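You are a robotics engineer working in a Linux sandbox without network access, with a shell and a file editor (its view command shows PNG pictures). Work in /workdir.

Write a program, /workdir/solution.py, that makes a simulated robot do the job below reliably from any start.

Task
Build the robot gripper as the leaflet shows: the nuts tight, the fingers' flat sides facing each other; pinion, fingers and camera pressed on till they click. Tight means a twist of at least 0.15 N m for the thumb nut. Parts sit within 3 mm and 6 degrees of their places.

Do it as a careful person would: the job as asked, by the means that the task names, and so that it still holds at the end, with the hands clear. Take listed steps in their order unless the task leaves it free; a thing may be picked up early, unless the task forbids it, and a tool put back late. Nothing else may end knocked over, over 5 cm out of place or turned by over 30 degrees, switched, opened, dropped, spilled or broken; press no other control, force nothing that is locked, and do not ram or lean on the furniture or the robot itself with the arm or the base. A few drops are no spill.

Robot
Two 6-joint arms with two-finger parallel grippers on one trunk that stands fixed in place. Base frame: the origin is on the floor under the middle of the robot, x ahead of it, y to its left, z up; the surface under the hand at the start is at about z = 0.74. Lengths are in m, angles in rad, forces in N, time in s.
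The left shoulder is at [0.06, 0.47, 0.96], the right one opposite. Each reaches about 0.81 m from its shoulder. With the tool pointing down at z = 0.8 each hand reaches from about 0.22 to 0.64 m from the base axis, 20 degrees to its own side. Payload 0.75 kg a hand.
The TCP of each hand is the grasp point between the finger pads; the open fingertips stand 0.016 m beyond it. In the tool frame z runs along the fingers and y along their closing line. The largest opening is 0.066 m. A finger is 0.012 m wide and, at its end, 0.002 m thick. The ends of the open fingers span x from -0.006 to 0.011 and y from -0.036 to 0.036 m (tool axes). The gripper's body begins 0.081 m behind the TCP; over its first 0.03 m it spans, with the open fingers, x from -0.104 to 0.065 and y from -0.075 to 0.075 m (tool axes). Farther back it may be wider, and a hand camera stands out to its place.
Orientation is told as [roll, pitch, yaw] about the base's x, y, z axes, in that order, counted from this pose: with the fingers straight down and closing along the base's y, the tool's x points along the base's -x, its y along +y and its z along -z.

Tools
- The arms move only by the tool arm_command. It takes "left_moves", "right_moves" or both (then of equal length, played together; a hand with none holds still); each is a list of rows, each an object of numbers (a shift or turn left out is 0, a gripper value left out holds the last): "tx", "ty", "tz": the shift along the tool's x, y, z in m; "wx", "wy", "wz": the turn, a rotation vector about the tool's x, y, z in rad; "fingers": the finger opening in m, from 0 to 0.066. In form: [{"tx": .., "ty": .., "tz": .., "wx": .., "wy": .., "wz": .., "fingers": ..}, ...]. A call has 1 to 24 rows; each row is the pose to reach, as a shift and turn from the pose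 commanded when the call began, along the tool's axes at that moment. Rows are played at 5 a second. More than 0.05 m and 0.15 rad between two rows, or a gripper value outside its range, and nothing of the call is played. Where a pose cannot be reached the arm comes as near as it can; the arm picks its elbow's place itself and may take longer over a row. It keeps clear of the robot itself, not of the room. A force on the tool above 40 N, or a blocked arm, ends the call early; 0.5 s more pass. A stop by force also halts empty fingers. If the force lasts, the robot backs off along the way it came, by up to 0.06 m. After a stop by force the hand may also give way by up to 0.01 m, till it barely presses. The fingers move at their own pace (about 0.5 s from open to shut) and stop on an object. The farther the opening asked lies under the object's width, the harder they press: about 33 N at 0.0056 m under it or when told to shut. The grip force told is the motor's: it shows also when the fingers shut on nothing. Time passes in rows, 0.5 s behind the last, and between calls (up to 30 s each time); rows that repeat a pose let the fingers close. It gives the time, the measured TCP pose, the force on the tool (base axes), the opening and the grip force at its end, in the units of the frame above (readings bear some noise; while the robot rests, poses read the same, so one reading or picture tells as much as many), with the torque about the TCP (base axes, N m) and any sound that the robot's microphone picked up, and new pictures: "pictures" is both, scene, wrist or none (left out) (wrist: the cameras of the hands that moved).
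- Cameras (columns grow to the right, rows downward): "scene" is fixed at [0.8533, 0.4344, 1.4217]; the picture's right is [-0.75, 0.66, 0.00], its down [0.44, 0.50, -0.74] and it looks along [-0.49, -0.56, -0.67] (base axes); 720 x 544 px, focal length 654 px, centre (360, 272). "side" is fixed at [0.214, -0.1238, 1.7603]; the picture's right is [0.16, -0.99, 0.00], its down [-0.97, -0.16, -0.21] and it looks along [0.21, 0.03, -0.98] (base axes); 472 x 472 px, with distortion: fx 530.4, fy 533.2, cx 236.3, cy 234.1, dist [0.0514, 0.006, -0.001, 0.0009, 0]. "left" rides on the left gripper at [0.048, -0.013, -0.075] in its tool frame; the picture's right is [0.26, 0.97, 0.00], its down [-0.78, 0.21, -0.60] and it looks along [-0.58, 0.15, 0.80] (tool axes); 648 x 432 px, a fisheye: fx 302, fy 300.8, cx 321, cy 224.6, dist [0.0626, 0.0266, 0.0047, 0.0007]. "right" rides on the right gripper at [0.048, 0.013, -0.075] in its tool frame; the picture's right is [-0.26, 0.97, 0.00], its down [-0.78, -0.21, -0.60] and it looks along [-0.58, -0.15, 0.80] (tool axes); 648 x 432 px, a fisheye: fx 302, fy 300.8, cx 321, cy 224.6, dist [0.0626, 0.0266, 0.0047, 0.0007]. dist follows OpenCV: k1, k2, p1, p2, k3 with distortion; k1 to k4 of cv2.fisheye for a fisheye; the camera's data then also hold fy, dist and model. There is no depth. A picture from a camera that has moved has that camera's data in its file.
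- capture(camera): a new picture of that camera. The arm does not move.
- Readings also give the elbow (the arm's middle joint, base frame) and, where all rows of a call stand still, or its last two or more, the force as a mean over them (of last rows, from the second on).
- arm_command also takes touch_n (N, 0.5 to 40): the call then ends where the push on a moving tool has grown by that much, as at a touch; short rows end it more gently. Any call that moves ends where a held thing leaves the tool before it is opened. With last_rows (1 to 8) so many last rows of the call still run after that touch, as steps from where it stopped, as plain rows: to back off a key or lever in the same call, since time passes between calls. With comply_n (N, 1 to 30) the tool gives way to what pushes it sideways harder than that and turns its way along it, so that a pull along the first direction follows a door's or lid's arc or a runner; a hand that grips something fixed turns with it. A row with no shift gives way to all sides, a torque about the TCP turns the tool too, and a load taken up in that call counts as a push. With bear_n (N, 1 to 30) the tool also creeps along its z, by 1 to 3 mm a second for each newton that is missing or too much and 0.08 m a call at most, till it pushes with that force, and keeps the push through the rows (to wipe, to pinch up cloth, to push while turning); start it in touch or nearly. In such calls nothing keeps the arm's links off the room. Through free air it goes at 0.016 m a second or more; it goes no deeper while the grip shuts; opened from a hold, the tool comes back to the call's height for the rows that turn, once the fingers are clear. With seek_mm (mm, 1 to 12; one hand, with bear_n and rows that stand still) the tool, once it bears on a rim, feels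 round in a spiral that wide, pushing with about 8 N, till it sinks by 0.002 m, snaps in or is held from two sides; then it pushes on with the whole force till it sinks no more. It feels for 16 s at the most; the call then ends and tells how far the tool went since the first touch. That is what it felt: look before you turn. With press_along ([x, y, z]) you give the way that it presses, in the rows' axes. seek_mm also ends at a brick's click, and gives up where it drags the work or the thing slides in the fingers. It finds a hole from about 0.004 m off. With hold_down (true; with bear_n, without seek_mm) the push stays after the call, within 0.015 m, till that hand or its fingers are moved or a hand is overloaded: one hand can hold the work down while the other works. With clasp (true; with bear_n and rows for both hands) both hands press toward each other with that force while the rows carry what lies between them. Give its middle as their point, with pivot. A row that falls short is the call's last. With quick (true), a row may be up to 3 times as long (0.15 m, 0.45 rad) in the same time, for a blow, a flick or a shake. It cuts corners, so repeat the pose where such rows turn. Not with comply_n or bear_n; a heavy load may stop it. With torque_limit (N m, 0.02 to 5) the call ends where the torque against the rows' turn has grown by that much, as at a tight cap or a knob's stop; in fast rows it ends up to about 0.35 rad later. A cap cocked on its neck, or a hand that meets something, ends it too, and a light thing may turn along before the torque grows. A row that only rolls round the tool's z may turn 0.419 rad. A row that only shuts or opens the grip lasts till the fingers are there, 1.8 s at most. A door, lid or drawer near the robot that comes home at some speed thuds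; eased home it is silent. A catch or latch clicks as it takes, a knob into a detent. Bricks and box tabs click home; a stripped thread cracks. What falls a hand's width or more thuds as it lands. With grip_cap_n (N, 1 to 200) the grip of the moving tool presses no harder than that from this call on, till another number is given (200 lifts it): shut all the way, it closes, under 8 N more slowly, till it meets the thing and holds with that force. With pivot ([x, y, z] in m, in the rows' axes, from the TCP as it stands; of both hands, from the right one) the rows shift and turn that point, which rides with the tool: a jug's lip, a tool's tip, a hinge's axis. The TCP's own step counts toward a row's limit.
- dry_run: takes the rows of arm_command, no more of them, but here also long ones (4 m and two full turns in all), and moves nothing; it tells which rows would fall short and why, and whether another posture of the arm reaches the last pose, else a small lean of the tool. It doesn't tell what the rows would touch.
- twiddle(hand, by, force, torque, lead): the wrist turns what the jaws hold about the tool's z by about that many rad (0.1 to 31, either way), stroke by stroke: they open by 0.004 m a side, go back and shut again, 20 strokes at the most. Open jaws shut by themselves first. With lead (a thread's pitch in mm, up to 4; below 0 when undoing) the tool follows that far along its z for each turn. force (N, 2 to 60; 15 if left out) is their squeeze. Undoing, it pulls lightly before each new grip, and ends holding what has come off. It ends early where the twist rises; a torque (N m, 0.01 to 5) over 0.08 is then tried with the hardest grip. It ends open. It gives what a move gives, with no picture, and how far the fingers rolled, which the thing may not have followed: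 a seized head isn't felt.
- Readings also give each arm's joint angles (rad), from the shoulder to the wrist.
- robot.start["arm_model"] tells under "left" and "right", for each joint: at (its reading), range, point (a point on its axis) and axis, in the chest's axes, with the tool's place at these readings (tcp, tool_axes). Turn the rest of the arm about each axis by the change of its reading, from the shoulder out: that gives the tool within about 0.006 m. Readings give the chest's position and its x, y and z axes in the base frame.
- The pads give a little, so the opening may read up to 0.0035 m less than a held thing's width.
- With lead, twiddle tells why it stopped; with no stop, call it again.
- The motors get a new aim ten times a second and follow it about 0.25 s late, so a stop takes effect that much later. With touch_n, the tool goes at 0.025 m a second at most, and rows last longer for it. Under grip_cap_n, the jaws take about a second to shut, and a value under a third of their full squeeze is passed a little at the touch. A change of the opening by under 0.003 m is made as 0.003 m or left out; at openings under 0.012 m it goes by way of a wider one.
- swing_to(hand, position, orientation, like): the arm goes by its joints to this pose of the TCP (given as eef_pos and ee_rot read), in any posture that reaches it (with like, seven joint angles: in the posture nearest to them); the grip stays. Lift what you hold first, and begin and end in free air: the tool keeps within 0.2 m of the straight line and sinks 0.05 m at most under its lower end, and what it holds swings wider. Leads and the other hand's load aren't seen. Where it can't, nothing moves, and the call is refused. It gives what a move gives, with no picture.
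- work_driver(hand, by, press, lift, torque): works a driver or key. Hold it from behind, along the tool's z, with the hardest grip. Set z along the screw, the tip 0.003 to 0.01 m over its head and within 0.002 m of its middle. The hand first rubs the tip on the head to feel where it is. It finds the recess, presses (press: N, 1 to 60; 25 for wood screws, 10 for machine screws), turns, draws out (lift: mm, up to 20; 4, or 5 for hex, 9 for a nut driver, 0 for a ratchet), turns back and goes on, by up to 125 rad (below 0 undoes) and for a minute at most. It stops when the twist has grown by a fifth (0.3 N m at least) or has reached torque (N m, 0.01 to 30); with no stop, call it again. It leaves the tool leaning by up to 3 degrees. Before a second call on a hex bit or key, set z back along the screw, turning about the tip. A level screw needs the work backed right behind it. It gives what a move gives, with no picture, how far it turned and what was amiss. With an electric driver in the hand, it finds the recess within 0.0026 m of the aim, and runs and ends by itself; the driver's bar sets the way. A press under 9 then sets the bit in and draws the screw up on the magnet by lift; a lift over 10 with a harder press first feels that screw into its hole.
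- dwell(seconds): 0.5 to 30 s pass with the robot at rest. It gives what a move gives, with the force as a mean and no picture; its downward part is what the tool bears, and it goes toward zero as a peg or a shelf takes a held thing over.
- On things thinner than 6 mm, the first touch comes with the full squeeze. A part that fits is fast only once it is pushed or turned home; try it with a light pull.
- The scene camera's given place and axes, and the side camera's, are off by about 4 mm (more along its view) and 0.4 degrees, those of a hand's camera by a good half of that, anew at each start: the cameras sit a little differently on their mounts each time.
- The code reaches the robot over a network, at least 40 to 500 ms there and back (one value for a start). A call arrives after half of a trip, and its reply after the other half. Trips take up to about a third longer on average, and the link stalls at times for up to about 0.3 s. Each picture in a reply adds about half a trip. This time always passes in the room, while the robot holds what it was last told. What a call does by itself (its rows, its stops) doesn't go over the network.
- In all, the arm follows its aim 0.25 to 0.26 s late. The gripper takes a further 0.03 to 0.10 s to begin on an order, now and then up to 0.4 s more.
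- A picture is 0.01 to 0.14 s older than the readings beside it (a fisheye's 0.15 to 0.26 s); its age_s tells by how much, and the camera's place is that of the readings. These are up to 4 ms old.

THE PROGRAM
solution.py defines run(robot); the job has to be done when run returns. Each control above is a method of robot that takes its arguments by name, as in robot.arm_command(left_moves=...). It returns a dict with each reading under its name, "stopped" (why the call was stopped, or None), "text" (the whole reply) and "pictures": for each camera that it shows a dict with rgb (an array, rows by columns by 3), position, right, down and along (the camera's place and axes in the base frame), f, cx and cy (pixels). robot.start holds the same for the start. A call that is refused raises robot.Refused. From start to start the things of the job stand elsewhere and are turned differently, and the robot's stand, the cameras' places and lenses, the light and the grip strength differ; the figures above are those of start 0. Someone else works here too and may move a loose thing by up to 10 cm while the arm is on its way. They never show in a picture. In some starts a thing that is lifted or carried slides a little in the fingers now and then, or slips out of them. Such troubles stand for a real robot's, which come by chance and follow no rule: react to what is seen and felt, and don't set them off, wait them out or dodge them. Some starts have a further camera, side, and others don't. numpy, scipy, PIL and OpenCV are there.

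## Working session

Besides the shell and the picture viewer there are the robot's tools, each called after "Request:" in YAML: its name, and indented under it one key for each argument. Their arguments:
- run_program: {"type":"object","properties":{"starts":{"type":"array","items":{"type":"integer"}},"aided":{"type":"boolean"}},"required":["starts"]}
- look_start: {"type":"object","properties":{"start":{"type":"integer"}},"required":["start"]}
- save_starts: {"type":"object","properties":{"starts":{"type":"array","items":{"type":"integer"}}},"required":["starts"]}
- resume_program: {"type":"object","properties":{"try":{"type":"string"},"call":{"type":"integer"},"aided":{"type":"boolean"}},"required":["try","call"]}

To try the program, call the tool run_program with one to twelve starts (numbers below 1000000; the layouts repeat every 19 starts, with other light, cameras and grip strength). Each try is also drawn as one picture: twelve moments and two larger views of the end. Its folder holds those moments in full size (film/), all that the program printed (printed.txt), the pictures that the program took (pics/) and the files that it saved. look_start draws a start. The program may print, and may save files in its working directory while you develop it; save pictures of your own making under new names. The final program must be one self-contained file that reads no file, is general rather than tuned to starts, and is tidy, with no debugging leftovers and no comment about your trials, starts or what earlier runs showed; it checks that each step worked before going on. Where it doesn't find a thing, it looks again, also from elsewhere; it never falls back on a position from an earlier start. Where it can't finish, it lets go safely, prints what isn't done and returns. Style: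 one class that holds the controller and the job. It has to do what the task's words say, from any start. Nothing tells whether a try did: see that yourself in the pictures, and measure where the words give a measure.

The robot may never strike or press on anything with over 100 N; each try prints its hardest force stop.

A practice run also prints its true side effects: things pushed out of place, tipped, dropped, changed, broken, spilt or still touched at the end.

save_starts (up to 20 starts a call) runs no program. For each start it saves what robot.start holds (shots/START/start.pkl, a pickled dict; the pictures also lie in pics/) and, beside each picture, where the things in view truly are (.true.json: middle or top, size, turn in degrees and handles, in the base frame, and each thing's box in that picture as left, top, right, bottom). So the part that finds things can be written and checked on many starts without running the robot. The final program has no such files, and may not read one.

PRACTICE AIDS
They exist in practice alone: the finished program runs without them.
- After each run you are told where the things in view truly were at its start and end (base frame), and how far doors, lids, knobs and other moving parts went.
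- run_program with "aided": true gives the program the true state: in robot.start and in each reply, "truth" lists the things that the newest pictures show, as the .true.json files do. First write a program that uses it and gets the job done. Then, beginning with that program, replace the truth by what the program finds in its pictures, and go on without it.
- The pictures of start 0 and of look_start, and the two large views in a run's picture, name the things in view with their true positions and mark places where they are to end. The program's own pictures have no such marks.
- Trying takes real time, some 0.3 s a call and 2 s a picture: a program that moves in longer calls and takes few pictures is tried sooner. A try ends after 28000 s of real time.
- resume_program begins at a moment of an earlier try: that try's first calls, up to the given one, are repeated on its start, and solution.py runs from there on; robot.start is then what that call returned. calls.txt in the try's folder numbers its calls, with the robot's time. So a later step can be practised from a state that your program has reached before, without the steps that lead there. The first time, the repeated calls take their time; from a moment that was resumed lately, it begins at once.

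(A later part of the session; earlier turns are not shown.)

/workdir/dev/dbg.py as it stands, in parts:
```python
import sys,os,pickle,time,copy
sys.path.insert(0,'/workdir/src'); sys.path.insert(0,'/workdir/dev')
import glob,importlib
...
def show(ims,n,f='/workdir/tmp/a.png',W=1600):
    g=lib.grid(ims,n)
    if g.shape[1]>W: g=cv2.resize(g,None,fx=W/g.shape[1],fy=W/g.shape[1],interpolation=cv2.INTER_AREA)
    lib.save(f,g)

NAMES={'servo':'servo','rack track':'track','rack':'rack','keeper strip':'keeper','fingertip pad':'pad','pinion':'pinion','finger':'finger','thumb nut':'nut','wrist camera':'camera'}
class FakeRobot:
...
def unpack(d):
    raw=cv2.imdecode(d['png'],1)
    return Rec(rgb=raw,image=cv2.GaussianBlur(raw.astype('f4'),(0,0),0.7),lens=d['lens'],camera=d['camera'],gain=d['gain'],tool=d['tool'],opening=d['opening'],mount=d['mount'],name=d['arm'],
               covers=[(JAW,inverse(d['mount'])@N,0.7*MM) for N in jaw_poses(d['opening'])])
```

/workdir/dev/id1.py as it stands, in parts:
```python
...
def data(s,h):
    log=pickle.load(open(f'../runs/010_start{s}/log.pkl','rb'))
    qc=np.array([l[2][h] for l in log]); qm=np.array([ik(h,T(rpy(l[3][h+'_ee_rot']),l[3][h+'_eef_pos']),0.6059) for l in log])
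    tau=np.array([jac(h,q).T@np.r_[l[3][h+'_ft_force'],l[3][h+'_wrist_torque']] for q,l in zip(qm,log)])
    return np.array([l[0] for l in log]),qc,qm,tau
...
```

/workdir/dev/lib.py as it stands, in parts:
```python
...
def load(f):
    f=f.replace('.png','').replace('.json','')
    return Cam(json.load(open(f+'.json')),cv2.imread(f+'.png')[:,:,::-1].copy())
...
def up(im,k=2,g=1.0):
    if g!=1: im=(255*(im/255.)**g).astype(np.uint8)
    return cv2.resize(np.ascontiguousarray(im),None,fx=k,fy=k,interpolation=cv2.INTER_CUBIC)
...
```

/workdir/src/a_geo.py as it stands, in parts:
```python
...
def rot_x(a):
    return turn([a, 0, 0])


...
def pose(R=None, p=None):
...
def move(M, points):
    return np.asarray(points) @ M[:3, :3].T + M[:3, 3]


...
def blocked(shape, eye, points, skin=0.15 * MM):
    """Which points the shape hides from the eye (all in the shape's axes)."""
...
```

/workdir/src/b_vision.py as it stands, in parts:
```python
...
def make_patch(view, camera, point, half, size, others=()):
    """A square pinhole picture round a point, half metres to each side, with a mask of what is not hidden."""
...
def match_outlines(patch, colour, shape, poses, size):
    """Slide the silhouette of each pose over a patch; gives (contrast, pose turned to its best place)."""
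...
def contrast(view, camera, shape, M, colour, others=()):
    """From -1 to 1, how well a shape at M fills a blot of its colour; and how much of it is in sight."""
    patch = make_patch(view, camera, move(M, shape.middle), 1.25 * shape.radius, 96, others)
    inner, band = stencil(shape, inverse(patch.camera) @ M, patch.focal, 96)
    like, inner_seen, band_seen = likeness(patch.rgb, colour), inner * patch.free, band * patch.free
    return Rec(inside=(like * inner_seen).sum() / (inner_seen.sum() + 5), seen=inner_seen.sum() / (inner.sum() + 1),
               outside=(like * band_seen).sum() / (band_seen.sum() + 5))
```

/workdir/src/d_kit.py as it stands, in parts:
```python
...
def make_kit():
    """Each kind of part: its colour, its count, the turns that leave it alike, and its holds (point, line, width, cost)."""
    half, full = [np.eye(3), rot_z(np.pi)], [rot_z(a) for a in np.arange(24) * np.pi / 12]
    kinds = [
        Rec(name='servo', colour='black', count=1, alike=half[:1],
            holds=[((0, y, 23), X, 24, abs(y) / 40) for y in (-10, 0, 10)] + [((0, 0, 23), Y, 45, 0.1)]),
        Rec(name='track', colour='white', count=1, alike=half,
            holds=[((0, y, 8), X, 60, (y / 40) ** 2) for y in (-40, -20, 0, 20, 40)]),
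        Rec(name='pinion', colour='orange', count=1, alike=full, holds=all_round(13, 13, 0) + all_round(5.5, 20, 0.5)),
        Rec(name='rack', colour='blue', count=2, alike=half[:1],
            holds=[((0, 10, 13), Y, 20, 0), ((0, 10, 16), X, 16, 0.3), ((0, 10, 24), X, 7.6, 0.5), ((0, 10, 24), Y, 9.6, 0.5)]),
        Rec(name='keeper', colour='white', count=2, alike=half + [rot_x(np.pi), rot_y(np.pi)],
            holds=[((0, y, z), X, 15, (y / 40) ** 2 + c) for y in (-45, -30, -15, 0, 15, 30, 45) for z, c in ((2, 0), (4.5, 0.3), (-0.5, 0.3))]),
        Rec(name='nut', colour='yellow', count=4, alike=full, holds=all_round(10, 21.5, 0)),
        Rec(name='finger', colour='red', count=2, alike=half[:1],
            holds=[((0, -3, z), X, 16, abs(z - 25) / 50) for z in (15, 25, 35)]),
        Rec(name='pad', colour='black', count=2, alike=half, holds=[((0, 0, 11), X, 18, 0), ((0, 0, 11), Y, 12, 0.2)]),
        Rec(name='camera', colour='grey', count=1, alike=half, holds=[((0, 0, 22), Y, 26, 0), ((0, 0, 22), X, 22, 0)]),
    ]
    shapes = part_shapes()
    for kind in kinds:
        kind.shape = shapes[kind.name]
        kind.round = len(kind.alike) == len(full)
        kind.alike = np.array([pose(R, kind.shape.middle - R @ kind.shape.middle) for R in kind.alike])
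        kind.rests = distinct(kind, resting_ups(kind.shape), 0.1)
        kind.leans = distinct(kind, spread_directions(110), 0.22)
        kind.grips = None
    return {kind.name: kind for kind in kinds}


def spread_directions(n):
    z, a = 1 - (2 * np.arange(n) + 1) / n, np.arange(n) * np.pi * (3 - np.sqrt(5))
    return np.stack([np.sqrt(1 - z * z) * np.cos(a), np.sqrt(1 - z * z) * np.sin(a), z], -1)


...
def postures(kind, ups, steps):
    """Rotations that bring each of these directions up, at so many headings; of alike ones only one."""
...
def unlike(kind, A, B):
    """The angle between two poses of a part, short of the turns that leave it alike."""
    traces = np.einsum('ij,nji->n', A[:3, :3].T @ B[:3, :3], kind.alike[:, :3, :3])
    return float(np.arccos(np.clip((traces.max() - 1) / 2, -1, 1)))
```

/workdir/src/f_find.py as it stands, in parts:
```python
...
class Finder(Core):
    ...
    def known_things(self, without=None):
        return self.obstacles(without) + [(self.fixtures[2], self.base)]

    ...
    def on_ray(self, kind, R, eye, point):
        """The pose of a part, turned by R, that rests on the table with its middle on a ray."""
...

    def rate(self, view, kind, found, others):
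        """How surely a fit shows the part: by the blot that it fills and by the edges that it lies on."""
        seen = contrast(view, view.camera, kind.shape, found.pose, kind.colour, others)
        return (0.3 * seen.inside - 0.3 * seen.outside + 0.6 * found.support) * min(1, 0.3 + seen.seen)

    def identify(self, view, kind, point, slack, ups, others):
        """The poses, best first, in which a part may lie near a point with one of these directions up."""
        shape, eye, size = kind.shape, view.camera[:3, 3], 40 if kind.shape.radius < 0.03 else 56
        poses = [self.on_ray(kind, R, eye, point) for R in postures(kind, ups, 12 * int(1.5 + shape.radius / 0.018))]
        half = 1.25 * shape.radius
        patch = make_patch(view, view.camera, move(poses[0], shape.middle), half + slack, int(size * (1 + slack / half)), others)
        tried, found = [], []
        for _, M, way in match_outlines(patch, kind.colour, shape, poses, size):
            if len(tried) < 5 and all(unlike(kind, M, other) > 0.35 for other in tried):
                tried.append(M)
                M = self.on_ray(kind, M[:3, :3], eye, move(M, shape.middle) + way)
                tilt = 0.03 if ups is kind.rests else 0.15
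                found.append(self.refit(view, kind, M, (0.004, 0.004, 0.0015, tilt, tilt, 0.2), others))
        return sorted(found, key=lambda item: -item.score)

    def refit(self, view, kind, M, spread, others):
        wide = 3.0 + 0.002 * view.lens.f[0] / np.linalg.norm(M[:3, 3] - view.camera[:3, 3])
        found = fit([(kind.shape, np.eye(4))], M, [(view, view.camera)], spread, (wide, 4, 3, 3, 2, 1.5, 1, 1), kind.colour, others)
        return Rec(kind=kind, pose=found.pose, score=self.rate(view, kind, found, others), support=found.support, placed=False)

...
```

Request:
run_program:
  starts: [1,2,3,4,5,7,8,11,12,14,16,17]
  aided: true

```text
start 1: the program ran to its end; ended at 198 s after 63 calls; force stops 0; side effects: none; picture: runs/014_start1/film.png
truly, at the start (base frame, m): servo middle [0.569, 0.023, 0.776], turned -12.0 degrees; rack track middle [0.39, 0.254, 0.758], turned 120.0 degrees; rack middle [0.366, -0.229, 0.763], turned -174.0 degrees; keeper strip middle [0.506, 0.215, 0.764], turned -90.0 degrees; fingertip pad middle [0.484, -0.101, 0.761], turned -32.0 degrees; rack middle [0.313, -0.333, 0.763], turned 71.0 degrees; keeper strip middle [0.552, 0.215, 0.764], turned -90.0 degrees; fingertip pad middle [0.385, -0.29, 0.761], turned 174.0 degrees; pinion middle [0.362, 0.382, 0.748], turned -176.0 degrees; finger middle [0.433, -0.155, 0.782], turned -90.0 degrees; finger middle [0.433, -0.21, 0.782], turned -90.0 degrees; thumb nut middle [0.468, -0.373, 0.748], turned 99.0 degrees; thumb nut middle [0.576, -0.174, 0.758], turned -94.0 degrees; thumb nut middle [0.557, -0.075, 0.758], turned -79.0 degrees; thumb nut middle [0.507, -0.344, 0.758], turned 103.0 degrees; wrist camera middle [0.416, 0.124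, 0.771], turned -71.0 degrees
truly, at the end (base frame, m): servo middle [0.569, 0.023, 0.776], turned -12.0 degrees; rack track middle [0.39, 0.254, 0.758], turned 120.0 degrees; rack middle [0.366, -0.229, 0.763], turned -174.0 degrees; keeper strip middle [0.506, 0.215, 0.764], turned -90.0 degrees; fingertip pad middle [0.484, -0.101, 0.761], turned -32.0 degrees; rack middle [0.313, -0.333, 0.763], turned 71.0 degrees; keeper strip middle [0.552, 0.215, 0.764], turned -90.0 degrees; fingertip pad middle [0.385, -0.29, 0.761], turned 174.0 degrees; pinion middle [0.362, 0.382, 0.748], turned -176.0 degrees; finger middle [0.433, -0.155, 0.782], turned -90.0 degrees; finger middle [0.433, -0.21, 0.782], turned -90.0 degrees; thumb nut middle [0.468, -0.373, 0.748], turned 99.0 degrees; thumb nut middle [0.576, -0.174, 0.758], turned -94.0 degrees; thumb nut middle [0.557, -0.075, 0.758], turned -79.0 degrees; thumb nut middle [0.507, -0.344, 0.758], turned 103.0 degrees; wrist camera middle [0.416, 0.124, 0.771], turned -71.0 degrees
16 10 32 198.2

start 2: the program ran to its end; ended at 230 s after 65 calls; force stops 0; side effects: none; picture: runs/014_start2/film.png
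truly, at the start (base frame, m): servo middle [0.552, -0.09, 0.776], turned -47.0 degrees; rack track middle [0.325, -0.013, 0.758], turned 81.0 degrees; rack middle [0.355, -0.255, 0.763], turned 104.0 degrees; keeper strip middle [0.506, 0.115, 0.764], turned -90.0 degrees; fingertip pad middle [0.309, -0.353, 0.761], turned -86.0 degrees; rack middle [0.585, -0.407, 0.763], turned -22.0 degrees; keeper strip middle [0.552, 0.115, 0.764], turned -90.0 degrees; fingertip pad middle [0.594, -0.362, 0.749], turned 86.0 degrees; pinion middle [0.377, 0.191, 0.758], turned 111.0 degrees; finger middle [0.433, -0.255, 0.782], turned -90.0 degrees; finger middle [0.433, -0.31, 0.782], turned -90.0 degrees; thumb nut middle [0.497, -0.229, 0.758], turned -56.0 degrees; thumb nut middle [0.45, -0.418, 0.758], turned 49.0 degrees; thumb nut middle [0.488, -0.346, 0.758], turned 152.0 degrees; thumb nut middle [0.354, -0.444, 0.758], turned -118.0 degrees; wrist camera middle [0.491, 0.229, 0.771], turned -134.0 degrees
truly, at the end (base frame, m): servo middle [0.552, -0.09, 0.776], turned -47.0 degrees; rack track middle [0.325, -0.013, 0.758], turned 81.0 degrees; rack middle [0.355, -0.255, 0.763], turned 104.0 degrees; keeper strip middle [0.506, 0.115, 0.764], turned -90.0 degrees; fingertip pad middle [0.304, -0.285, 0.761], turned -148.0 degrees; rack middle [0.585, -0.407, 0.763], turned -22.0 degrees; keeper strip middle [0.552, 0.115, 0.764], turned -90.0 degrees; fingertip pad middle [0.594, -0.362, 0.749], turned 86.0 degrees; pinion middle [0.377, 0.191, 0.758], turned 111.0 degrees; finger middle [0.433, -0.255, 0.782], turned -90.0 degrees; finger middle [0.433, -0.31, 0.782], turned -90.0 degrees; thumb nut middle [0.497, -0.229, 0.758], turned -56.0 degrees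; thumb nut middle [0.45, -0.418, 0.758], turned 49.0 degrees; thumb nut middle [0.488, -0.346, 0.758], turned 152.0 degrees; thumb nut middle [0.354, -0.444, 0.758], turned -118.0 degrees; wrist camera middle [0.491, 0.229, 0.771], turned -134.0 degrees
17 10 32 229.6

start 3: the program ran to its end; ended at 228 s after 63 calls; force stops 0; side effects: none; picture: runs/014_start3/film.png
truly, at the start (base frame, m): servo middle [0.423, 0.075, 0.776], turned 177.0 degrees; rack track middle [0.33, 0.123, 0.758], turned -90.0 degrees; rack middle [0.326, -0.254, 0.763], turned 150.0 degrees; keeper strip middle [0.506, 0.165, 0.764], turned -90.0 degrees; fingertip pad middle [0.376, -0.324, 0.761], turned 41.0 degrees; rack middle [0.367, -0.158, 0.763], turned -1.0 degrees; keeper strip middle [0.552, 0.165, 0.764], turned -90.0 degrees; fingertip pad middle [0.558, -0.357, 0.761], turned -171.0 degrees; pinion middle [0.5, 0.284, 0.758], turned 6.0 degrees; finger middle [0.433, -0.205, 0.782], turned -90.0 degrees; finger middle [0.433, -0.26, 0.782], turned -90.0 degrees; thumb nut middle [0.314, -0.399, 0.758], turned -112.0 degrees; thumb nut middle [0.501, -0.162, 0.758], turned -11.0 degrees; thumb nut middle [0.369, -0.101, 0.758], turned -106.0 degrees; thumb nut middle [0.588, -0.21, 0.751], turned 119.0 degrees; wrist camera middle [0.461, 0.197, 0.771], turned -116.0 degrees
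truly, at the end (base frame, m): servo middle [0.423, 0.075, 0.776], turned 177.0 degrees; rack track middle [0.33, 0.123, 0.758], turned -90.0 degrees; rack middle [0.326, -0.254, 0.763], turned 150.0 degrees; keeper strip middle [0.506, 0.165, 0.764], turned -90.0 degrees; fingertip pad middle [0.376, -0.324, 0.761], turned 41.0 degrees; rack middle [0.367, -0.158, 0.763], turned -1.0 degrees; keeper strip middle [0.552, 0.165, 0.764], turned -90.0 degrees; fingertip pad middle [0.558, -0.357, 0.761], turned -171.0 degrees; pinion middle [0.5, 0.284, 0.758], turned 6.0 degrees; finger middle [0.433, -0.205, 0.782], turned -90.0 degrees; finger middle [0.433, -0.26, 0.782], turned -90.0 degrees; thumb nut middle [0.314, -0.399, 0.758], turned -112.0 degrees; thumb nut middle [0.501, -0.162, 0.758], turned -11.0 degrees; thumb nut middle [0.369, -0.101, 0.758], turned -106.0 degrees; thumb nut middle [0.588, -0.21, 0.751], turned 119.0 degrees; wrist camera middle [0.461, 0.197, 0.771], turned -116.0 degrees
16 10 32 227.5

start 4: the program ran to its end; ended at 188 s after 61 calls; force stops 0; side effects: none; picture: runs/014_start4/film.png
truly, at the start (base frame, m): servo middle [0.566, 0.211, 0.776], turned -162.0 degrees; rack track middle [0.39, 0.471, 0.757], turned 75.0 degrees; rack middle [0.373, -0.065, 0.763], turned 100.0 degrees; keeper strip middle [0.506, 0.315, 0.764], turned -90.0 degrees; fingertip pad middle [0.533, 0.075, 0.761], turned 82.0 degrees; rack middle [0.324, 0.08, 0.763], turned -128.0 degrees; keeper strip middle [0.552, 0.315, 0.764], turned -90.0 degrees; fingertip pad middle [0.324, -0.16, 0.761], turned -101.0 degrees; pinion middle [0.52, 0.422, 0.758], turned -47.0 degrees; finger middle [0.433, -0.055,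 0.782], turned -90.0 degrees; finger middle [0.433, -0.11, 0.782], turned -90.0 degrees; thumb nut middle [0.416, 0.0, 0.758], turned 85.0 degrees; thumb nut middle [0.476, -0.197, 0.758], turned 18.0 degrees; thumb nut middle [0.47, -0.094, 0.758], turned -18.0 degrees; thumb nut middle [0.289, -0.09, 0.758], turned 172.0 degrees; wrist camera middle [0.413, 0.311, 0.771], turned 138.0 degrees
truly, at the end (base frame, m): servo middle [0.566, 0.211, 0.776], turned -162.0 degrees; rack track middle [0.39, 0.471, 0.757], turned 75.0 degrees; rack middle [0.373, -0.065, 0.763], turned 100.0 degrees; keeper strip middle [0.506, 0.315, 0.764], turned -90.0 degrees; fingertip pad middle [0.533, 0.075, 0.761], turned 82.0 degrees; rack middle [0.324, 0.08, 0.763], turned -128.0 degrees; keeper strip middle [0.552, 0.315, 0.764], turned -90.0 degrees; fingertip pad middle [0.324, -0.16, 0.761], turned -101.0 degrees; pinion middle [0.52, 0.422, 0.758], turned -47.0 degrees; finger middle [0.433, -0.055, 0.782], turned -90.0 degrees; finger middle [0.433, -0.11, 0.782], turned -90.0 degrees; thumb nut middle [0.416, 0.0, 0.758], turned 85.0 degrees; thumb nut middle [0.476, -0.197, 0.758], turned 18.0 degrees; thumb nut middle [0.47, -0.094, 0.758], turned -18.0 degrees; thumb nut middle [0.289, -0.09, 0.758], turned 172.0 degrees; wrist camera middle [0.413, 0.311, 0.771], turned 138.0 degrees
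16 9 32 188.2

start 5: the program ran to its end; ended at 199 s after 64 calls; force stops 0; side effects: none; picture: runs/014_start5/film.png
truly, at the start (base frame, m): servo middle [0.444, 0.032, 0.776], turned -175.0 degrees; rack track middle [0.348, 0.213, 0.758], turned -101.0 degrees; rack middle [0.562, -0.385, 0.763], turned -75.0 degrees; keeper strip middle [0.506, 0.115, 0.764], turned -90.0 degrees; fingertip pad middle [0.344, -0.221, 0.761], turned -52.0 degrees; rack middle [0.465, -0.352, 0.763], turned 14.0 degrees; keeper strip middle [0.552, 0.115, 0.764], turned -90.0 degrees; fingertip pad middle [0.387, -0.36, 0.761], turned -72.0 degrees; pinion middle [0.457, 0.133, 0.758], turned -112.0 degrees; finger middle [0.433, -0.255, 0.782], turned -90.0 degrees; finger middle [0.433, -0.31, 0.782], turned -90.0 degrees; thumb nut middle [0.525, -0.213, 0.758], turned 46.0 degrees; thumb nut middle [0.554, -0.109, 0.758], turned -105.0 degrees; thumb nut middle [0.373, -0.448, 0.758], turned -84.0 degrees; thumb nut middle [0.321, -0.453, 0.758], turned -81.0 degrees; wrist camera middle [0.583, -0.039, 0.761], turned -86.0 degrees
truly, at the end (base frame, m): servo middle [0.444, 0.032, 0.776], turned -175.0 degrees; rack track middle [0.348, 0.213, 0.758], turned -101.0 degrees; rack middle [0.562, -0.385, 0.763], turned -75.0 degrees; keeper strip middle [0.506, 0.115, 0.764], turned -90.0 degrees; fingertip pad middle [0.344, -0.221, 0.761], turned -52.0 degrees; rack middle [0.465, -0.352, 0.763], turned 14.0 degrees; keeper strip middle [0.552, 0.115, 0.764], turned -90.0 degrees; fingertip pad middle [0.387, -0.36, 0.761], turned -72.0 degrees; pinion middle [0.457, 0.133, 0.758], turned -112.0 degrees; finger middle [0.433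, -0.255, 0.782], turned -90.0 degrees; finger middle [0.433, -0.31, 0.782], turned -90.0 degrees; thumb nut middle [0.525, -0.213, 0.758], turned 46.0 degrees; thumb nut middle [0.554, -0.109, 0.758], turned -105.0 degrees; thumb nut middle [0.373, -0.448, 0.758], turned -84.0 degrees; thumb nut middle [0.321, -0.453, 0.758], turned -81.0 degrees; wrist camera middle [0.583, -0.039, 0.761], turned -86.0 degrees
16 10 32 198.8

start 7: the program ran to its end; ended at 215 s after 64 calls; force stops 0; side effects: none; picture: runs/014_start7/film.png
truly, at the start (base frame, m): servo middle [0.31, -0.126, 0.776], turned -43.0 degrees; rack track middle [0.298, 0.065, 0.758], turned -90.0 degrees; rack middle [0.418, -0.506, 0.757], turned 125.0 degrees; keeper strip middle [0.456, 0.065, 0.764], turned -90.0 degrees; fingertip pad middle [0.258, -0.329, 0.761], turned 156.0 degrees; rack middle [0.559, -0.446, 0.754], turned -46.0 degrees; keeper strip middle [0.502, 0.065, 0.764], turned -90.0 degrees; fingertip pad middle [0.295, -0.396, 0.761], turned -94.0 degrees; pinion middle [0.471, -0.058, 0.758], turned -67.0 degrees; finger middle [0.383, -0.305, 0.782], turned -90.0 degrees; finger middle [0.383, -0.36, 0.782], turned -90.0 degrees; thumb nut middle [0.344, -0.399, 0.758], turned -9.0 degrees; thumb nut middle [0.508, -0.191, 0.758], turned -15.0 degrees; thumb nut middle [0.475, -0.116, 0.758], turned 40.0 degrees; thumb nut middle [0.303, -0.197, 0.758], turned -84.0 degrees; wrist camera middle [0.306, 0.191, 0.771], turned 28.0 degrees
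truly, at the end (base frame, m): servo middle [0.31, -0.126, 0.776], turned -43.0 degrees; rack track middle [0.298, 0.065, 0.758], turned -90.0 degrees; rack middle [0.418, -0.506, 0.757], turned 125.0 degrees; keeper strip middle [0.456, 0.065, 0.764], turned -90.0 degrees; fingertip pad middle [0.258, -0.329, 0.761], turned 156.0 degrees; rack middle [0.559, -0.446, 0.754], turned -46.0 degrees; keeper strip middle [0.502, 0.065, 0.764], turned -90.0 degrees; fingertip pad middle [0.295, -0.396, 0.761], turned -94.0 degrees; pinion middle [0.471, -0.058, 0.758], turned -67.0 degrees; finger middle [0.383, -0.305, 0.782], turned -90.0 degrees; finger middle [0.383, -0.36, 0.782], turned -90.0 degrees; thumb nut middle [0.344, -0.399, 0.758], turned -9.0 degrees; thumb nut middle [0.508, -0.191, 0.758], turned -15.0 degrees; thumb nut middle [0.475, -0.116, 0.758], turned 40.0 degrees; thumb nut middle [0.303, -0.197, 0.758], turned -84.0 degrees; wrist camera middle [0.306, 0.191, 0.771], turned 28.0 degrees
16 10 32 214.6

start 8: the program ran to its end; ended at 212 s after 66 calls; force stops 0; side effects: none; picture: runs/014_start8/film.png
truly, at the start (base frame, m): servo middle [0.418, 0.178, 0.776], turned -108.0 degrees; rack track middle [0.353, 0.242, 0.758], turned 87.0 degrees; rack middle [0.316, -0.068, 0.763], turned -39.0 degrees; keeper strip middle [0.506, 0.115, 0.764], turned -90.0 degrees; fingertip pad middle [0.482, -0.258, 0.761], turned 41.0 degrees; rack middle [0.508, -0.361, 0.763], turned -163.0 degrees; keeper strip middle [0.552, 0.115, 0.764], turned -90.0 degrees; fingertip pad middle [0.604, -0.446, 0.749], turned 103.0 degrees; pinion middle [0.404, 0.016, 0.758], turned -102.0 degrees; finger middle [0.433,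 -0.255, 0.782], turned -90.0 degrees; finger middle [0.433, -0.31, 0.782], turned -90.0 degrees; thumb nut middle [0.356, -0.192, 0.758], turned 46.0 degrees; thumb nut middle [0.532, -0.055, 0.758], turned -99.0 degrees; thumb nut middle [0.536, -0.104, 0.758], turned 51.0 degrees; thumb nut middle [0.388, -0.361, 0.758], turned 80.0 degrees; wrist camera middle [0.466, 0.301, 0.751], turned 32.0 degrees
truly, at the end (base frame, m): servo middle [0.418, 0.178, 0.776], turned -108.0 degrees; rack track middle [0.353, 0.242, 0.758], turned 87.0 degrees; rack middle [0.316, -0.068, 0.763], turned -39.0 degrees; keeper strip middle [0.506, 0.115, 0.764], turned -90.0 degrees; fingertip pad middle [0.482, -0.258, 0.761], turned 41.0 degrees; rack middle [0.508, -0.361, 0.763], turned -163.0 degrees; keeper strip middle [0.552, 0.115, 0.764], turned -90.0 degrees; fingertip pad middle [0.604, -0.446, 0.749], turned 103.0 degrees; pinion middle [0.404, 0.016, 0.758], turned -102.0 degrees; finger middle [0.433, -0.255, 0.782], turned -90.0 degrees; finger middle [0.433, -0.31, 0.782], turned -90.0 degrees; thumb nut middle [0.356, -0.192, 0.758], turned 46.0 degrees; thumb nut middle [0.532, -0.055, 0.758], turned -99.0 degrees; thumb nut middle [0.536, -0.104, 0.758], turned 51.0 degrees; thumb nut middle [0.388, -0.361, 0.758], turned 80.0 degrees; wrist camera middle [0.466, 0.301, 0.751], turned 32.0 degrees
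16 11 32 211.7

start 11: the program ran to its end; ended at 186 s after 61 calls; force stops 0; side effects: none; picture: runs/014_start11/film.png
truly, at the start (base frame, m): servo middle [0.373, 0.054, 0.776], turned 89.0 degrees; rack track middle [0.331, 0.192, 0.758], turned -100.0 degrees; rack middle [0.321, -0.012, 0.763], turned 166.0 degrees; keeper strip middle [0.506, 0.315, 0.764], turned -90.0 degrees; fingertip pad middle [0.324, 0.069, 0.761], turned 119.0 degrees; rack middle [0.347, -0.235, 0.763], turned -156.0 degrees; keeper strip middle [0.552, 0.315, 0.764], turned -90.0 degrees; fingertip pad middle [0.372, -0.077, 0.761], turned 166.0 degrees; pinion middle [0.558, 0.479, 0.748], turned -78.0 degrees; finger middle [0.433, -0.055, 0.782], turned -90.0 degrees; finger middle [0.433, -0.11, 0.782], turned -90.0 degrees; thumb nut middle [0.489, -0.004, 0.758], turned -155.0 degrees; thumb nut middle [0.523, -0.275, 0.75], turned 3.0 degrees; thumb nut middle [0.307, -0.151, 0.758], turned -161.0 degrees; thumb nut middle [0.474, -0.147, 0.758], turned -164.0 degrees; wrist camera middle [0.458, 0.293, 0.771], turned -42.0 degrees
truly, at the end (base frame, m): servo middle [0.373, 0.054, 0.776], turned 89.0 degrees; rack track middle [0.331, 0.192, 0.758], turned -100.0 degrees; rack middle [0.321, -0.012, 0.763], turned 166.0 degrees; keeper strip middle [0.506, 0.315, 0.764], turned -90.0 degrees; fingertip pad middle [0.324, 0.069, 0.761], turned 119.0 degrees; rack middle [0.347, -0.235, 0.763], turned -156.0 degrees; keeper strip middle [0.552, 0.315, 0.764], turned -90.0 degrees; fingertip pad middle [0.372, -0.077, 0.761], turned 166.0 degrees; pinion middle [0.558, 0.479, 0.748], turned -78.0 degrees; finger middle [0.433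, -0.055, 0.782], turned -90.0 degrees; finger middle [0.433, -0.11, 0.782], turned -90.0 degrees; thumb nut middle [0.489, -0.004, 0.758], turned -155.0 degrees; thumb nut middle [0.523, -0.275, 0.75], turned 3.0 degrees; thumb nut middle [0.307, -0.151, 0.758], turned -161.0 degrees; thumb nut middle [0.474, -0.147, 0.758], turned -164.0 degrees; wrist camera middle [0.458, 0.293, 0.771], turned -42.0 degrees
16 9 32 185.7

start 12: the program ran to its end; ended at 205 s after 63 calls; force stops 0; side effects: none; picture: runs/014_start12/film.png
truly, at the start (base frame, m): servo middle [0.32, 0.038, 0.776], turned -15.0 degrees; rack track middle [0.376, 0.191, 0.758], turned -49.0 degrees; rack middle [0.531, 0.018, 0.763], turned 60.0 degrees; keeper strip middle [0.506, 0.215, 0.764], turned -90.0 degrees; fingertip pad middle [0.307, -0.347, 0.761], turned 13.0 degrees; rack middle [0.298, -0.093, 0.763], turned 89.0 degrees; keeper strip middle [0.552, 0.215, 0.764], turned -90.0 degrees; fingertip pad middle [0.472, -0.111, 0.761], turned -56.0 degrees; pinion middle [0.6, 0.104, 0.748], turned 124.0 degrees; finger middle [0.433, -0.155, 0.782], turned -90.0 degrees; finger middle [0.433, -0.21, 0.782], turned -90.0 degrees; thumb nut middle [0.46, -0.337, 0.758], turned 35.0 degrees; thumb nut middle [0.548, -0.229, 0.758], turned -22.0 degrees; thumb nut middle [0.383, -0.123, 0.758], turned -115.0 degrees; thumb nut middle [0.62, -0.337, 0.748], turned 36.0 degrees; wrist camera middle [0.531, 0.322, 0.771], turned 163.0 degrees
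truly, at the end (base frame, m): servo middle [0.32, 0.038, 0.776], turned -15.0 degrees; rack track middle [0.376, 0.191, 0.758], turned -48.0 degrees; rack middle [0.531, 0.018, 0.763], turned 60.0 degrees; keeper strip middle [0.506, 0.215, 0.764], turned -90.0 degrees; fingertip pad middle [0.388, -0.289, 0.761], turned -32.0 degrees; rack middle [0.298, -0.093, 0.763], turned 89.0 degrees; keeper strip middle [0.552, 0.215, 0.764], turned -90.0 degrees; fingertip pad middle [0.472, -0.111, 0.761], turned -56.0 degrees; pinion middle [0.6, 0.104, 0.748], turned 124.0 degrees; finger middle [0.433, -0.155, 0.782], turned -90.0 degrees; finger middle [0.433, -0.21, 0.782], turned -90.0 degrees; thumb nut middle [0.46, -0.337, 0.758], turned 35.0 degrees; thumb nut middle [0.548, -0.229, 0.758], turned -22.0 degrees; thumb nut middle [0.383, -0.123, 0.758], turned -115.0 degrees; thumb nut middle [0.62, -0.337, 0.748], turned 36.0 degrees; wrist camera middle [0.531, 0.322, 0.771], turned 163.0 degrees
17 9 32 204.9

start 14: the program ran to its end; ended at 197 s after 63 calls; force stops 0; side effects: none; picture: runs/014_start14/film.png
truly, at the start (base frame, m): servo middle [0.573, -0.148, 0.776], turned -58.0 degrees; rack track middle [0.36, 0.315, 0.758], turned 97.0 degrees; rack middle [0.335, -0.046, 0.763], turned -36.0 degrees; keeper strip middle [0.506, 0.215, 0.764], turned -90.0 degrees; fingertip pad middle [0.391, -0.182, 0.761], turned -173.0 degrees; rack middle [0.566, -0.386, 0.752], turned -170.0 degrees; keeper strip middle [0.552, 0.215, 0.764], turned -90.0 degrees; fingertip pad middle [0.291, -0.337, 0.761], turned 63.0 degrees; pinion middle [0.479, 0.343, 0.758], turned 80.0 degrees; finger middle [0.433, -0.155,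 0.782], turned -90.0 degrees; finger middle [0.433, -0.21, 0.782], turned -90.0 degrees; thumb nut middle [0.574, 0.059, 0.758], turned -115.0 degrees; thumb nut middle [0.539, -0.075, 0.758], turned -59.0 degrees; thumb nut middle [0.419, -0.254, 0.758], turned 115.0 degrees; thumb nut middle [0.473, -0.343, 0.758], turned 109.0 degrees; wrist camera middle [0.304, 0.078, 0.771], turned 44.0 degrees
truly, at the end (base frame, m): servo middle [0.573, -0.148, 0.776], turned -58.0 degrees; rack track middle [0.36, 0.315, 0.758], turned 97.0 degrees; rack middle [0.335, -0.046, 0.763], turned -36.0 degrees; keeper strip middle [0.506, 0.215, 0.764], turned -90.0 degrees; fingertip pad middle [0.391, -0.182, 0.761], turned -173.0 degrees; rack middle [0.566, -0.386, 0.752], turned -170.0 degrees; keeper strip middle [0.552, 0.215, 0.764], turned -90.0 degrees; fingertip pad middle [0.291, -0.337, 0.761], turned 63.0 degrees; pinion middle [0.479, 0.343, 0.758], turned 80.0 degrees; finger middle [0.433, -0.155, 0.782], turned -90.0 degrees; finger middle [0.433, -0.21, 0.782], turned -90.0 degrees; thumb nut middle [0.574, 0.059, 0.758], turned -115.0 degrees; thumb nut middle [0.539, -0.075, 0.758], turned -59.0 degrees; thumb nut middle [0.419, -0.254, 0.758], turned 115.0 degrees; thumb nut middle [0.473, -0.343, 0.758], turned 109.0 degrees; wrist camera middle [0.304, 0.078, 0.771], turned 44.0 degrees
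16 10 32 196.8

start 16: the program ran to its end; ended at 209 s after 61 calls; force stops 0; side effects: none; picture: runs/014_start16/film.png
truly, at the start (base frame, m): servo middle [0.386, 0.023, 0.776], turned 28.0 degrees; rack track middle [0.383, 0.098, 0.758], turned -171.0 degrees; rack middle [0.524, -0.389, 0.763], turned 37.0 degrees; keeper strip middle [0.506, 0.065, 0.764], turned -90.0 degrees; fingertip pad middle [0.549, -0.144, 0.761], turned -135.0 degrees; rack middle [0.593, -0.522, 0.754], turned -74.0 degrees; keeper strip middle [0.552, 0.065, 0.764], turned -90.0 degrees; fingertip pad middle [0.535, -0.238, 0.761], turned -113.0 degrees; pinion middle [0.408, -0.027, 0.758], turned -131.0 degrees; finger middle [0.433, -0.305, 0.782], turned -90.0 degrees; finger middle [0.433, -0.36, 0.782], turned -90.0 degrees; thumb nut middle [0.481, -0.285, 0.758], turned -23.0 degrees; thumb nut middle [0.349, -0.144, 0.758], turned 9.0 degrees; thumb nut middle [0.295, -0.294, 0.758], turned 103.0 degrees; thumb nut middle [0.391, -0.521, 0.75], turned 115.0 degrees; wrist camera middle [0.495, -0.049, 0.771], turned 5.0 degrees
truly, at the end (base frame, m): servo middle [0.386, 0.023, 0.776], turned 28.0 degrees; rack track middle [0.383, 0.098, 0.758], turned -171.0 degrees; rack middle [0.524, -0.389, 0.763], turned 37.0 degrees; keeper strip middle [0.506, 0.065, 0.764], turned -90.0 degrees; fingertip pad middle [0.549, -0.144, 0.761], turned -135.0 degrees; rack middle [0.593, -0.522, 0.754], turned -74.0 degrees; keeper strip middle [0.552, 0.065, 0.764], turned -90.0 degrees; fingertip pad middle [0.535, -0.238, 0.761], turned -113.0 degrees; pinion middle [0.408, -0.027, 0.758], turned -131.0 degrees; finger middle [0.433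, -0.305, 0.782], turned -90.0 degrees; finger middle [0.433, -0.36, 0.782], turned -90.0 degrees; thumb nut middle [0.481, -0.285, 0.758], turned -23.0 degrees; thumb nut middle [0.349, -0.144, 0.758], turned 9.0 degrees; thumb nut middle [0.295, -0.294, 0.758], turned 103.0 degrees; thumb nut middle [0.391, -0.521, 0.75], turned 115.0 degrees; wrist camera middle [0.495, -0.049, 0.771], turned 5.0 degrees
16 7 32 209.0

start 17: the program ran to its end; ended at 209 s after 61 calls; force stops 0; side effects: none; picture: runs/014_start17/film.png
truly, at the start (base frame, m): servo middle [0.331, -0.031, 0.776], turned 92.0 degrees; rack track middle [0.317, 0.27, 0.758], turned 81.0 degrees; rack middle [0.404, -0.261, 0.763], turned 30.0 degrees; keeper strip middle [0.506, 0.215, 0.764], turned -90.0 degrees; fingertip pad middle [0.483, -0.3, 0.761], turned 6.0 degrees; rack middle [0.364, -0.332, 0.763], turned -170.0 degrees; keeper strip middle [0.552, 0.215, 0.764], turned -90.0 degrees; fingertip pad middle [0.596, -0.023, 0.746], turned 108.0 degrees; pinion middle [0.309, 0.019, 0.758], turned -149.0 degrees; finger middle [0.433, -0.155, 0.782], turned -90.0 degrees; finger middle [0.433, -0.21, 0.782], turned -90.0 degrees; thumb nut middle [0.551, 0.046, 0.758], turned 120.0 degrees; thumb nut middle [0.49, -0.238, 0.758], turned -124.0 degrees; thumb nut middle [0.331, -0.278, 0.758], turned -71.0 degrees; thumb nut middle [0.549, -0.375, 0.75], turned 175.0 degrees; wrist camera middle [0.388, 0.193, 0.771], turned 138.0 degrees
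truly, at the end (base frame, m): servo middle [0.331, -0.031, 0.776], turned 92.0 degrees; rack track middle [0.317, 0.27, 0.758], turned 81.0 degrees; rack middle [0.404, -0.261, 0.763], turned 30.0 degrees; keeper strip middle [0.506, 0.215, 0.764], turned -90.0 degrees; fingertip pad middle [0.483, -0.3, 0.761], turned 6.0 degrees; rack middle [0.364, -0.332, 0.763], turned -170.0 degrees; keeper strip middle [0.552, 0.215, 0.764], turned -90.0 degrees; fingertip pad middle [0.596, -0.023, 0.746], turned 108.0 degrees; pinion middle [0.309, 0.019, 0.758], turned -149.0 degrees; finger middle [0.433, -0.155, 0.782], turned -90.0 degrees; finger middle [0.433, -0.21, 0.782], turned -90.0 degrees; thumb nut middle [0.551, 0.046, 0.758], turned 120.0 degrees; thumb nut middle [0.49, -0.238, 0.758], turned -124.0 degrees; thumb nut middle [0.331, -0.278, 0.758], turned -71.0 degrees; thumb nut middle [0.549, -0.375, 0.75], turned 175.0 degrees; wrist camera middle [0.388, 0.193, 0.771], turned 138.0 degrees
16 9 32 209.3
```

```bash
cd /workdir; ls runs/014_*/data.pkl | wc -l
cat > dev/crops.py <<'E'
import sys; sys.path.insert(0,'/workdir/dev')
from dbg import *
ims=[]
for r in sorted(glob.glob('/workdir/runs/014_*')):
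    base,S,C,T=pickle.load(open(r+'/data.pkl','rb'))
    for t,d,_ in C:
        if NAMES[t['name']] in sys.argv[1].split(',') and (t['tilt']>15 or r.endswith(('t1','t4'))):
            v=unpack(d); v.image=v.rgb.astype('f4'); p=make_patch(v,v.camera,np.array(t['centre']),0.024,190)
            im=np.ascontiguousarray((255*(np.clip(p.rgb,0,255)/255)**0.6).astype('u1')[::-1,::-1])
            cv2.putText(im,r.split('start')[1]+' t%d'%t['tilt'],(2,12),0,0.45,(255,0,0)); ims.append(im)
show(ims,8)
E
python dev/crops.py pad,pinion
```

```text
12
```

View /workdir/tmp/a.png

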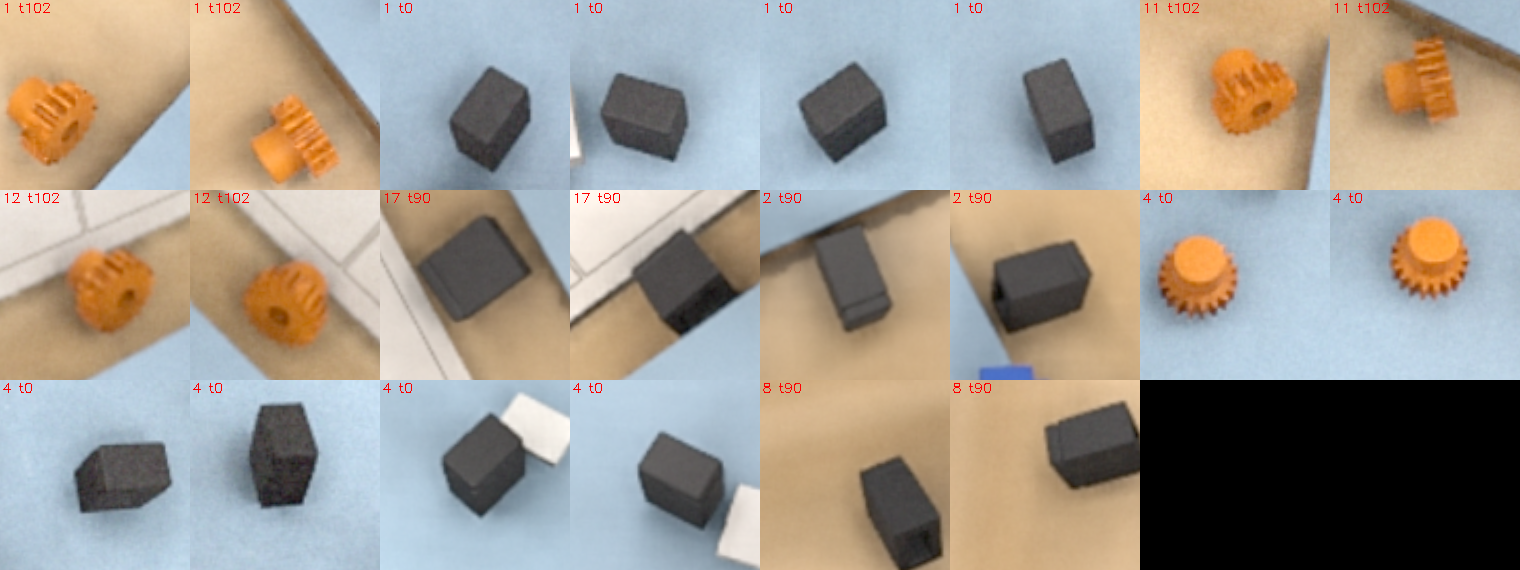

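```bash
cd /workdir; cat > dev/t_close.py <<'E'
import sys; sys.path.insert(0,'/workdir/dev')
from dbg import *
from multiprocessing import Pool
cv2.setNumThreads(1)
kinds=sys.argv[1].split(',')
def job(r):
    n=int(r.split('start')[1]); c=Finder(FakeRobot(n)); c.base,S,C,T=pickle.load(open(r+'/data.pkl','rb')); out=[]
    for t,d,_ in C:
        k=c.kit[NAMES[t['name']]]
        if k.name not in kinds and kinds!=['all']: continue
        v=unpack(d); t0=time.process_time()
        H=c.identify(v,k,np.array(t['centre']),0.018,k.rests,c.known_things())
        out.append((n,t,d,[(h.pose,h.score,h.support) for h in H],time.process_time()-t0))
    return out
if __name__=='__main__':
    R=sum(Pool(2).map(job,sorted(glob.glob('/workdir/runs/014_*'))),[])
    pickle.dump(R,open('/workdir/tmp/close.pkl','wb')); kit=make_kit()
    for name in kit:
        rows=[x for x in R if NAMES[x[1]['name']]==name]
        if not rows: continue
        k=kit[name]; good=[];bad=[];mar=[]
        for n,t,d,H,dt in rows:
            tl=lambda M:np.degrees(np.arccos(np.clip(M[2,2] if name not in('pad','keeper') else abs(M[2,2]),-1,1)))
            ok=abs(tl(H[0][0])-t['tilt'])<10
            if ok:
                good.append(H[0][1]); o=[h[1] for h in H if unlike(k,h[0],H[0][0])>0.5 and not(name=='pad' and unlike(k,h[0]@pose(rot_x(np.pi)),H[0][0])<0.5)]
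                mar.append(H[0][1]-max(o+[0]))
            else: bad.append('%d:t%d->%d %.2f'%(n,t['tilt'],tl(H[0][0]),H[0][1]))
        print(name,len(rows),'%.2fs'%np.mean([x[4] for x in rows]),'score',np.percentile(good,[0,10,50]),'margin',np.percentile(mar,[0,10,50]),bad)
E
time python dev/t_close.py all
```

```text
servo 24 0.39s score [0.61 0.74 0.85] margin [0.01 0.05 0.08] ['11:t0->88 0.54', '11:t0->89 0.64', '5:t0->153 0.66', '7:t0->91 0.68', '8:t0->86 0.49']
track 24 0.38s score [0.95 0.99 1.03] margin [0.   0.01 0.02] ['1:t0->179 1.07', '12:t0->179 1.00', '14:t0->179 1.01', '17:t0->179 1.03', '3:t0->179 1.08', '7:t0->179 1.01', '8:t0->171 0.73']
pinion 24 0.16s score [0.76 0.76 0.78] margin [0.01 0.03 0.12] ['1:t102->91 0.74', '12:t102->115 0.73', '12:t102->115 0.71', '14:t0->90 0.61', '14:t0->114 0.59', '16:t0->115 0.57', '16:t0->114 0.56', '17:t0->115 0.63', '17:t0->114 0.58', '2:t0->90 0.60', '2:t0->89 0.59', '3:t0->89 0.58', '3:t0->89 0.59', '4:t0->90 0.57', '4:t0->89 0.60', '5:t0->90 0.55', '5:t0->89 0.53', '7:t0->113 0.60', '7:t0->90 0.60', '8:t0->91 0.55', '8:t0->115 0.56']
rack 48 0.41s score [0.89 0.92 0.97] margin [0.25 0.3  0.35] ['16:t42->13 0.65', '16:t42->14 0.72', '7:t34->12 0.73', '7:t34->14 0.67', '7:t44->16 0.74', '7:t44->92 0.63']
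keeper 48 0.22s score [0.67 0.83 0.97] margin [0.03 0.23 0.41] []
nut 96 0.14s score [0.7  0.78 1.  ] margin [0.03 0.12 0.18] ['1:t0->41 0.79', '1:t0->43 0.72', '1:t0->179 0.80', '1:t0->42 0.67', '1:t0->42 0.70', '11:t0->178 0.83', '11:t0->179 0.77', '12:t0->178 0.83', '12:t0->178 0.83', '12:t0->91 0.60', '12:t0->90 0.59', '12:t180->0 0.68', '12:t180->91 0.54', '14:t0->178 0.82', '14:t0->178 0.85', '14:t0->178 0.84', '14:t0->92 0.71', '16:t0->178 0.83', '16:t0->178 0.83', '16:t0->179 0.83', '16:t0->178 0.80', '16:t0->178 0.83', '17:t0->178 0.82', '17:t0->179 0.82', '17:t0->178 0.82', '17:t0->178 0.78', '2:t0->179 0.84', '2:t0->178 0.76', '2:t0->178 0.85', '2:t0->179 0.85', '2:t0->178 0.83', '2:t0->91 0.68', '3:t0->178 0.82', '3:t0->178 0.83', '3:t0->178 0.83', '3:t0->178 0.81', '3:t0->178 0.83', '3:t0->91 0.68', '4:t0->179 0.84', '4:t0->179 0.83', '4:t0->178 0.85', '4:t0->91 0.66', '4:t0->179 0.84', '4:t0->42 0.72', '4:t0->179 0.84', '5:t0->89 0.69', '5:t0->178 0.81', '5:t0->44 0.69', '5:t0->89 0.72', '5:t0->91 0.62', '5:t0->177 0.61', '7:t0->91 0.66', '7:t0->179 0.84', '7:t0->179 0.83', '7:t0->179 0.85', '7:t0->91 0.71', '7:t0->92 0.70', '8:t0->179 0.84', '8:t0->178 0.77', '8:t0->42 0.71', '8:t0->178 0.77', '8:t0->178 0.83']
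finger 48 0.26s score [0.88 0.93 0.97] margin [0.09 0.22 0.29] []
pad 48 0.15s score [0.06 0.75 0.85] margin [0.   0.08 0.16] ['12:t0->89 0.08', '2:t90->1 0.65']
camera 24 0.21s score [0.77 0.79 0.87] margin [0.02 0.05 0.07] []
real	0m56.502s
user	1m44.653s
sys	0m1.869s
```

```bash
cd /workdir; python - <<'E'
s=open('src/f_find.py').read()
a=s.index("    def rate("); b=s.index("    def refit(")
s=s[:a]+'''    def rate(self, view, kind, found, others):
        """How surely a fit shows the part: by the blot that it fills and by the edges that it explains."""
        seen = contrast(view, view.camera, kind.shape, found.pose, kind.colour, others)
        edges = 0.4 + (found.support - 0.4) * found.count / kind.edge_count
        return (0.3 * seen.inside - 0.3 * seen.outside + 0.6 * edges) * min(1, 0.3 + seen.seen)

    def identify(self, view, kind, point, slack, ups, others, most=6):
        """The poses, best first, in which a part may lie near a point with one of these directions up."""
        shape, eye, size = kind.shape, view.camera[:3, 3], 40 if kind.shape.radius < 0.03 else 56
        poses = [self.on_ray(kind, R, eye, point) for R in postures(kind, ups, 12 * int(1.5 + shape.radius / 0.018))]
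        half = 1.25 * shape.radius
        patch = make_patch(view, view.camera, move(poses[0], shape.middle), half + slack, int(size * (1 + slack / half)), others)
        matches, tried = match_outlines(patch, kind.colour, shape, poses, size), []
        upright = [match for match in matches if match[1][2, 2] > 0.95]
        for _, M, way in upright[:1] + matches:
            rivals = [other for other, _ in tried if np.abs(other[2, :3] - M[2, :3]).max() < 0.01]
            if len(tried) < most and len(rivals) < 2 and all(unlike(kind, M, other) > 0.5 for other, _ in tried):
                tried.append((M, way))
        tilt = 0.03 if ups is kind.rests else 0.15
        found = [self.refit(view, kind, self.on_ray(kind, M[:3, :3], eye, move(M, shape.middle) + way),
                            (0.004, 0.004, 0.002, tilt, tilt, 0.2), others) for M, way in tried]
        return sorted(found, key=lambda item: -item.score)

'''+s[b:]
open('src/f_find.py','w').write(s)
s=open('src/d_kit.py').read()
s=s.replace("        kind.grips = None\n","        kind.edge_count = mean_edge_count(kind.shape)\n        kind.grips = None\n")
s=s.replace('''def spread_directions(n):''','''def mean_edge_count(shape):
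    """How many edge points a picture of a shape shows on average."""
    counts = []
    for way in spread_directions(12):
        f1, f2 = shape.n1 @ way, shape.n2 @ way
        facing = np.where(shape.kind == 1, f1 * f2 < 0, np.maximum(f1, f2) > 0.03)
        counts.append((~blocked(shape, shape.middle + way, shape.points[facing])).sum())
    return np.mean(counts)


def spread_directions(n):''')
open('src/d_kit.py','w').write(s)
E
python - <<'E'
import sys; sys.path.insert(0,'/workdir/dev')
from dbg import *
for k in make_kit().values(): print(k.name,k.edge_count,len(k.shape.points),len(k.leans),np.array(k.rests).round(2).tolist())
E
python dev/t_close.py all
```

```text
servo 363.75 1524 110 [[-0.0, -0.0, 1.0], [1.0, 0.0, 0.0], [0.0, 1.0, 0.0], [0.0, -1.0, -0.0], [-1.0, -0.0, -0.0], [-0.0, 0.48, -0.88]]
track 718.0833333333334 1612 56 [[-0.0, -0.0, 1.0], [1.0, 0.0, 0.0], [0.0, 1.0, -0.0], [-0.0, -0.0, -1.0]]
pinion 185.58333333333334 648 13 [[-0.0, -0.0, 1.0], [0.99, 0.13, 0.0], [0.55, 0.72, -0.42], [0.0, -0.0, -1.0]]
rack 392.4166666666667 628 110 [[0.23, 0.0, 0.97], [1.0, 0.0, 0.0], [0.92, -0.38, 0.0], [0.0, 1.0, 0.0], [-1.0, -0.0, -0.0], [0.0, 0.9, -0.43], [-0.82, -0.0, -0.57], [0.0, -0.37, -0.93]]
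keeper 373.9166666666667 584 29 [[-0.0, -0.0, 1.0], [1.0, 0.0, 0.0], [0.0, 1.0, -0.0]]
nut 198.5 672 13 [[-0.0, -0.0, 1.0], [0.68, 0.09, 0.73], [0.61, -0.79, -0.0], [0.0, 0.0, -1.0]]
finger 320.75 480 110 [[-0.0, -0.0, 1.0], [1.0, -0.0, -0.0], [-0.0, 1.0, -0.0], [-1.0, 0.0, -0.0], [0.0, -0.98, -0.2]]
pad 152.66666666666666 208 56 [[-0.0, -0.0, 1.0], [1.0, -0.0, 0.0], [-0.0, 1.0, -0.0], [-0.0, -0.0, -1.0]]
camera 306.3333333333333 1096 56 [[0.0, -0.0, 1.0], [1.0, 0.0, 0.0], [0.0, 1.0, -0.0], [0.0, -0.0, -1.0]]
servo 24 0.43s score [0.61 0.75 0.89] margin [0.01 0.05 0.08] ['11:t0->89 0.57', '11:t0->89 0.64', '5:t0->153 0.64', '7:t0->92 0.68', '8:t0->153 0.53']
track 24 0.40s score [1.01 1.05 1.08] margin [0.12 0.13 0.17] ['8:t0->171 0.74']
pinion 24 0.16s score [0.73 0.74 0.78] margin [0.01 0.14 0.18] ['1:t102->115 0.75', '12:t102->115 0.73', '12:t102->116 0.73']
rack 48 0.43s score [0.9  0.92 0.97] margin [0.26 0.3  0.35] ['16:t42->13 0.65', '16:t42->14 0.72', '7:t34->12 0.73', '7:t34->14 0.67', '7:t44->16 0.73', '7:t44->90 0.60']
keeper 48 0.23s score [0.65 0.79 0.96] margin [0.05 0.2  0.38] ['8:t0->88 0.71']
nut 96 0.17s score [0.69 0.81 0.94] margin [0.04 0.09 0.11] []
finger 48 0.29s score [0.89 0.93 0.96] margin [0.08 0.25 0.32] []
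pad 48 0.17s score [0.09 0.71 0.87] margin [0.02 0.08 0.16] ['2:t90->1 0.64']
camera 24 0.24s score [0.76 0.78 0.87] margin [0.04 0.06 0.08] []
```

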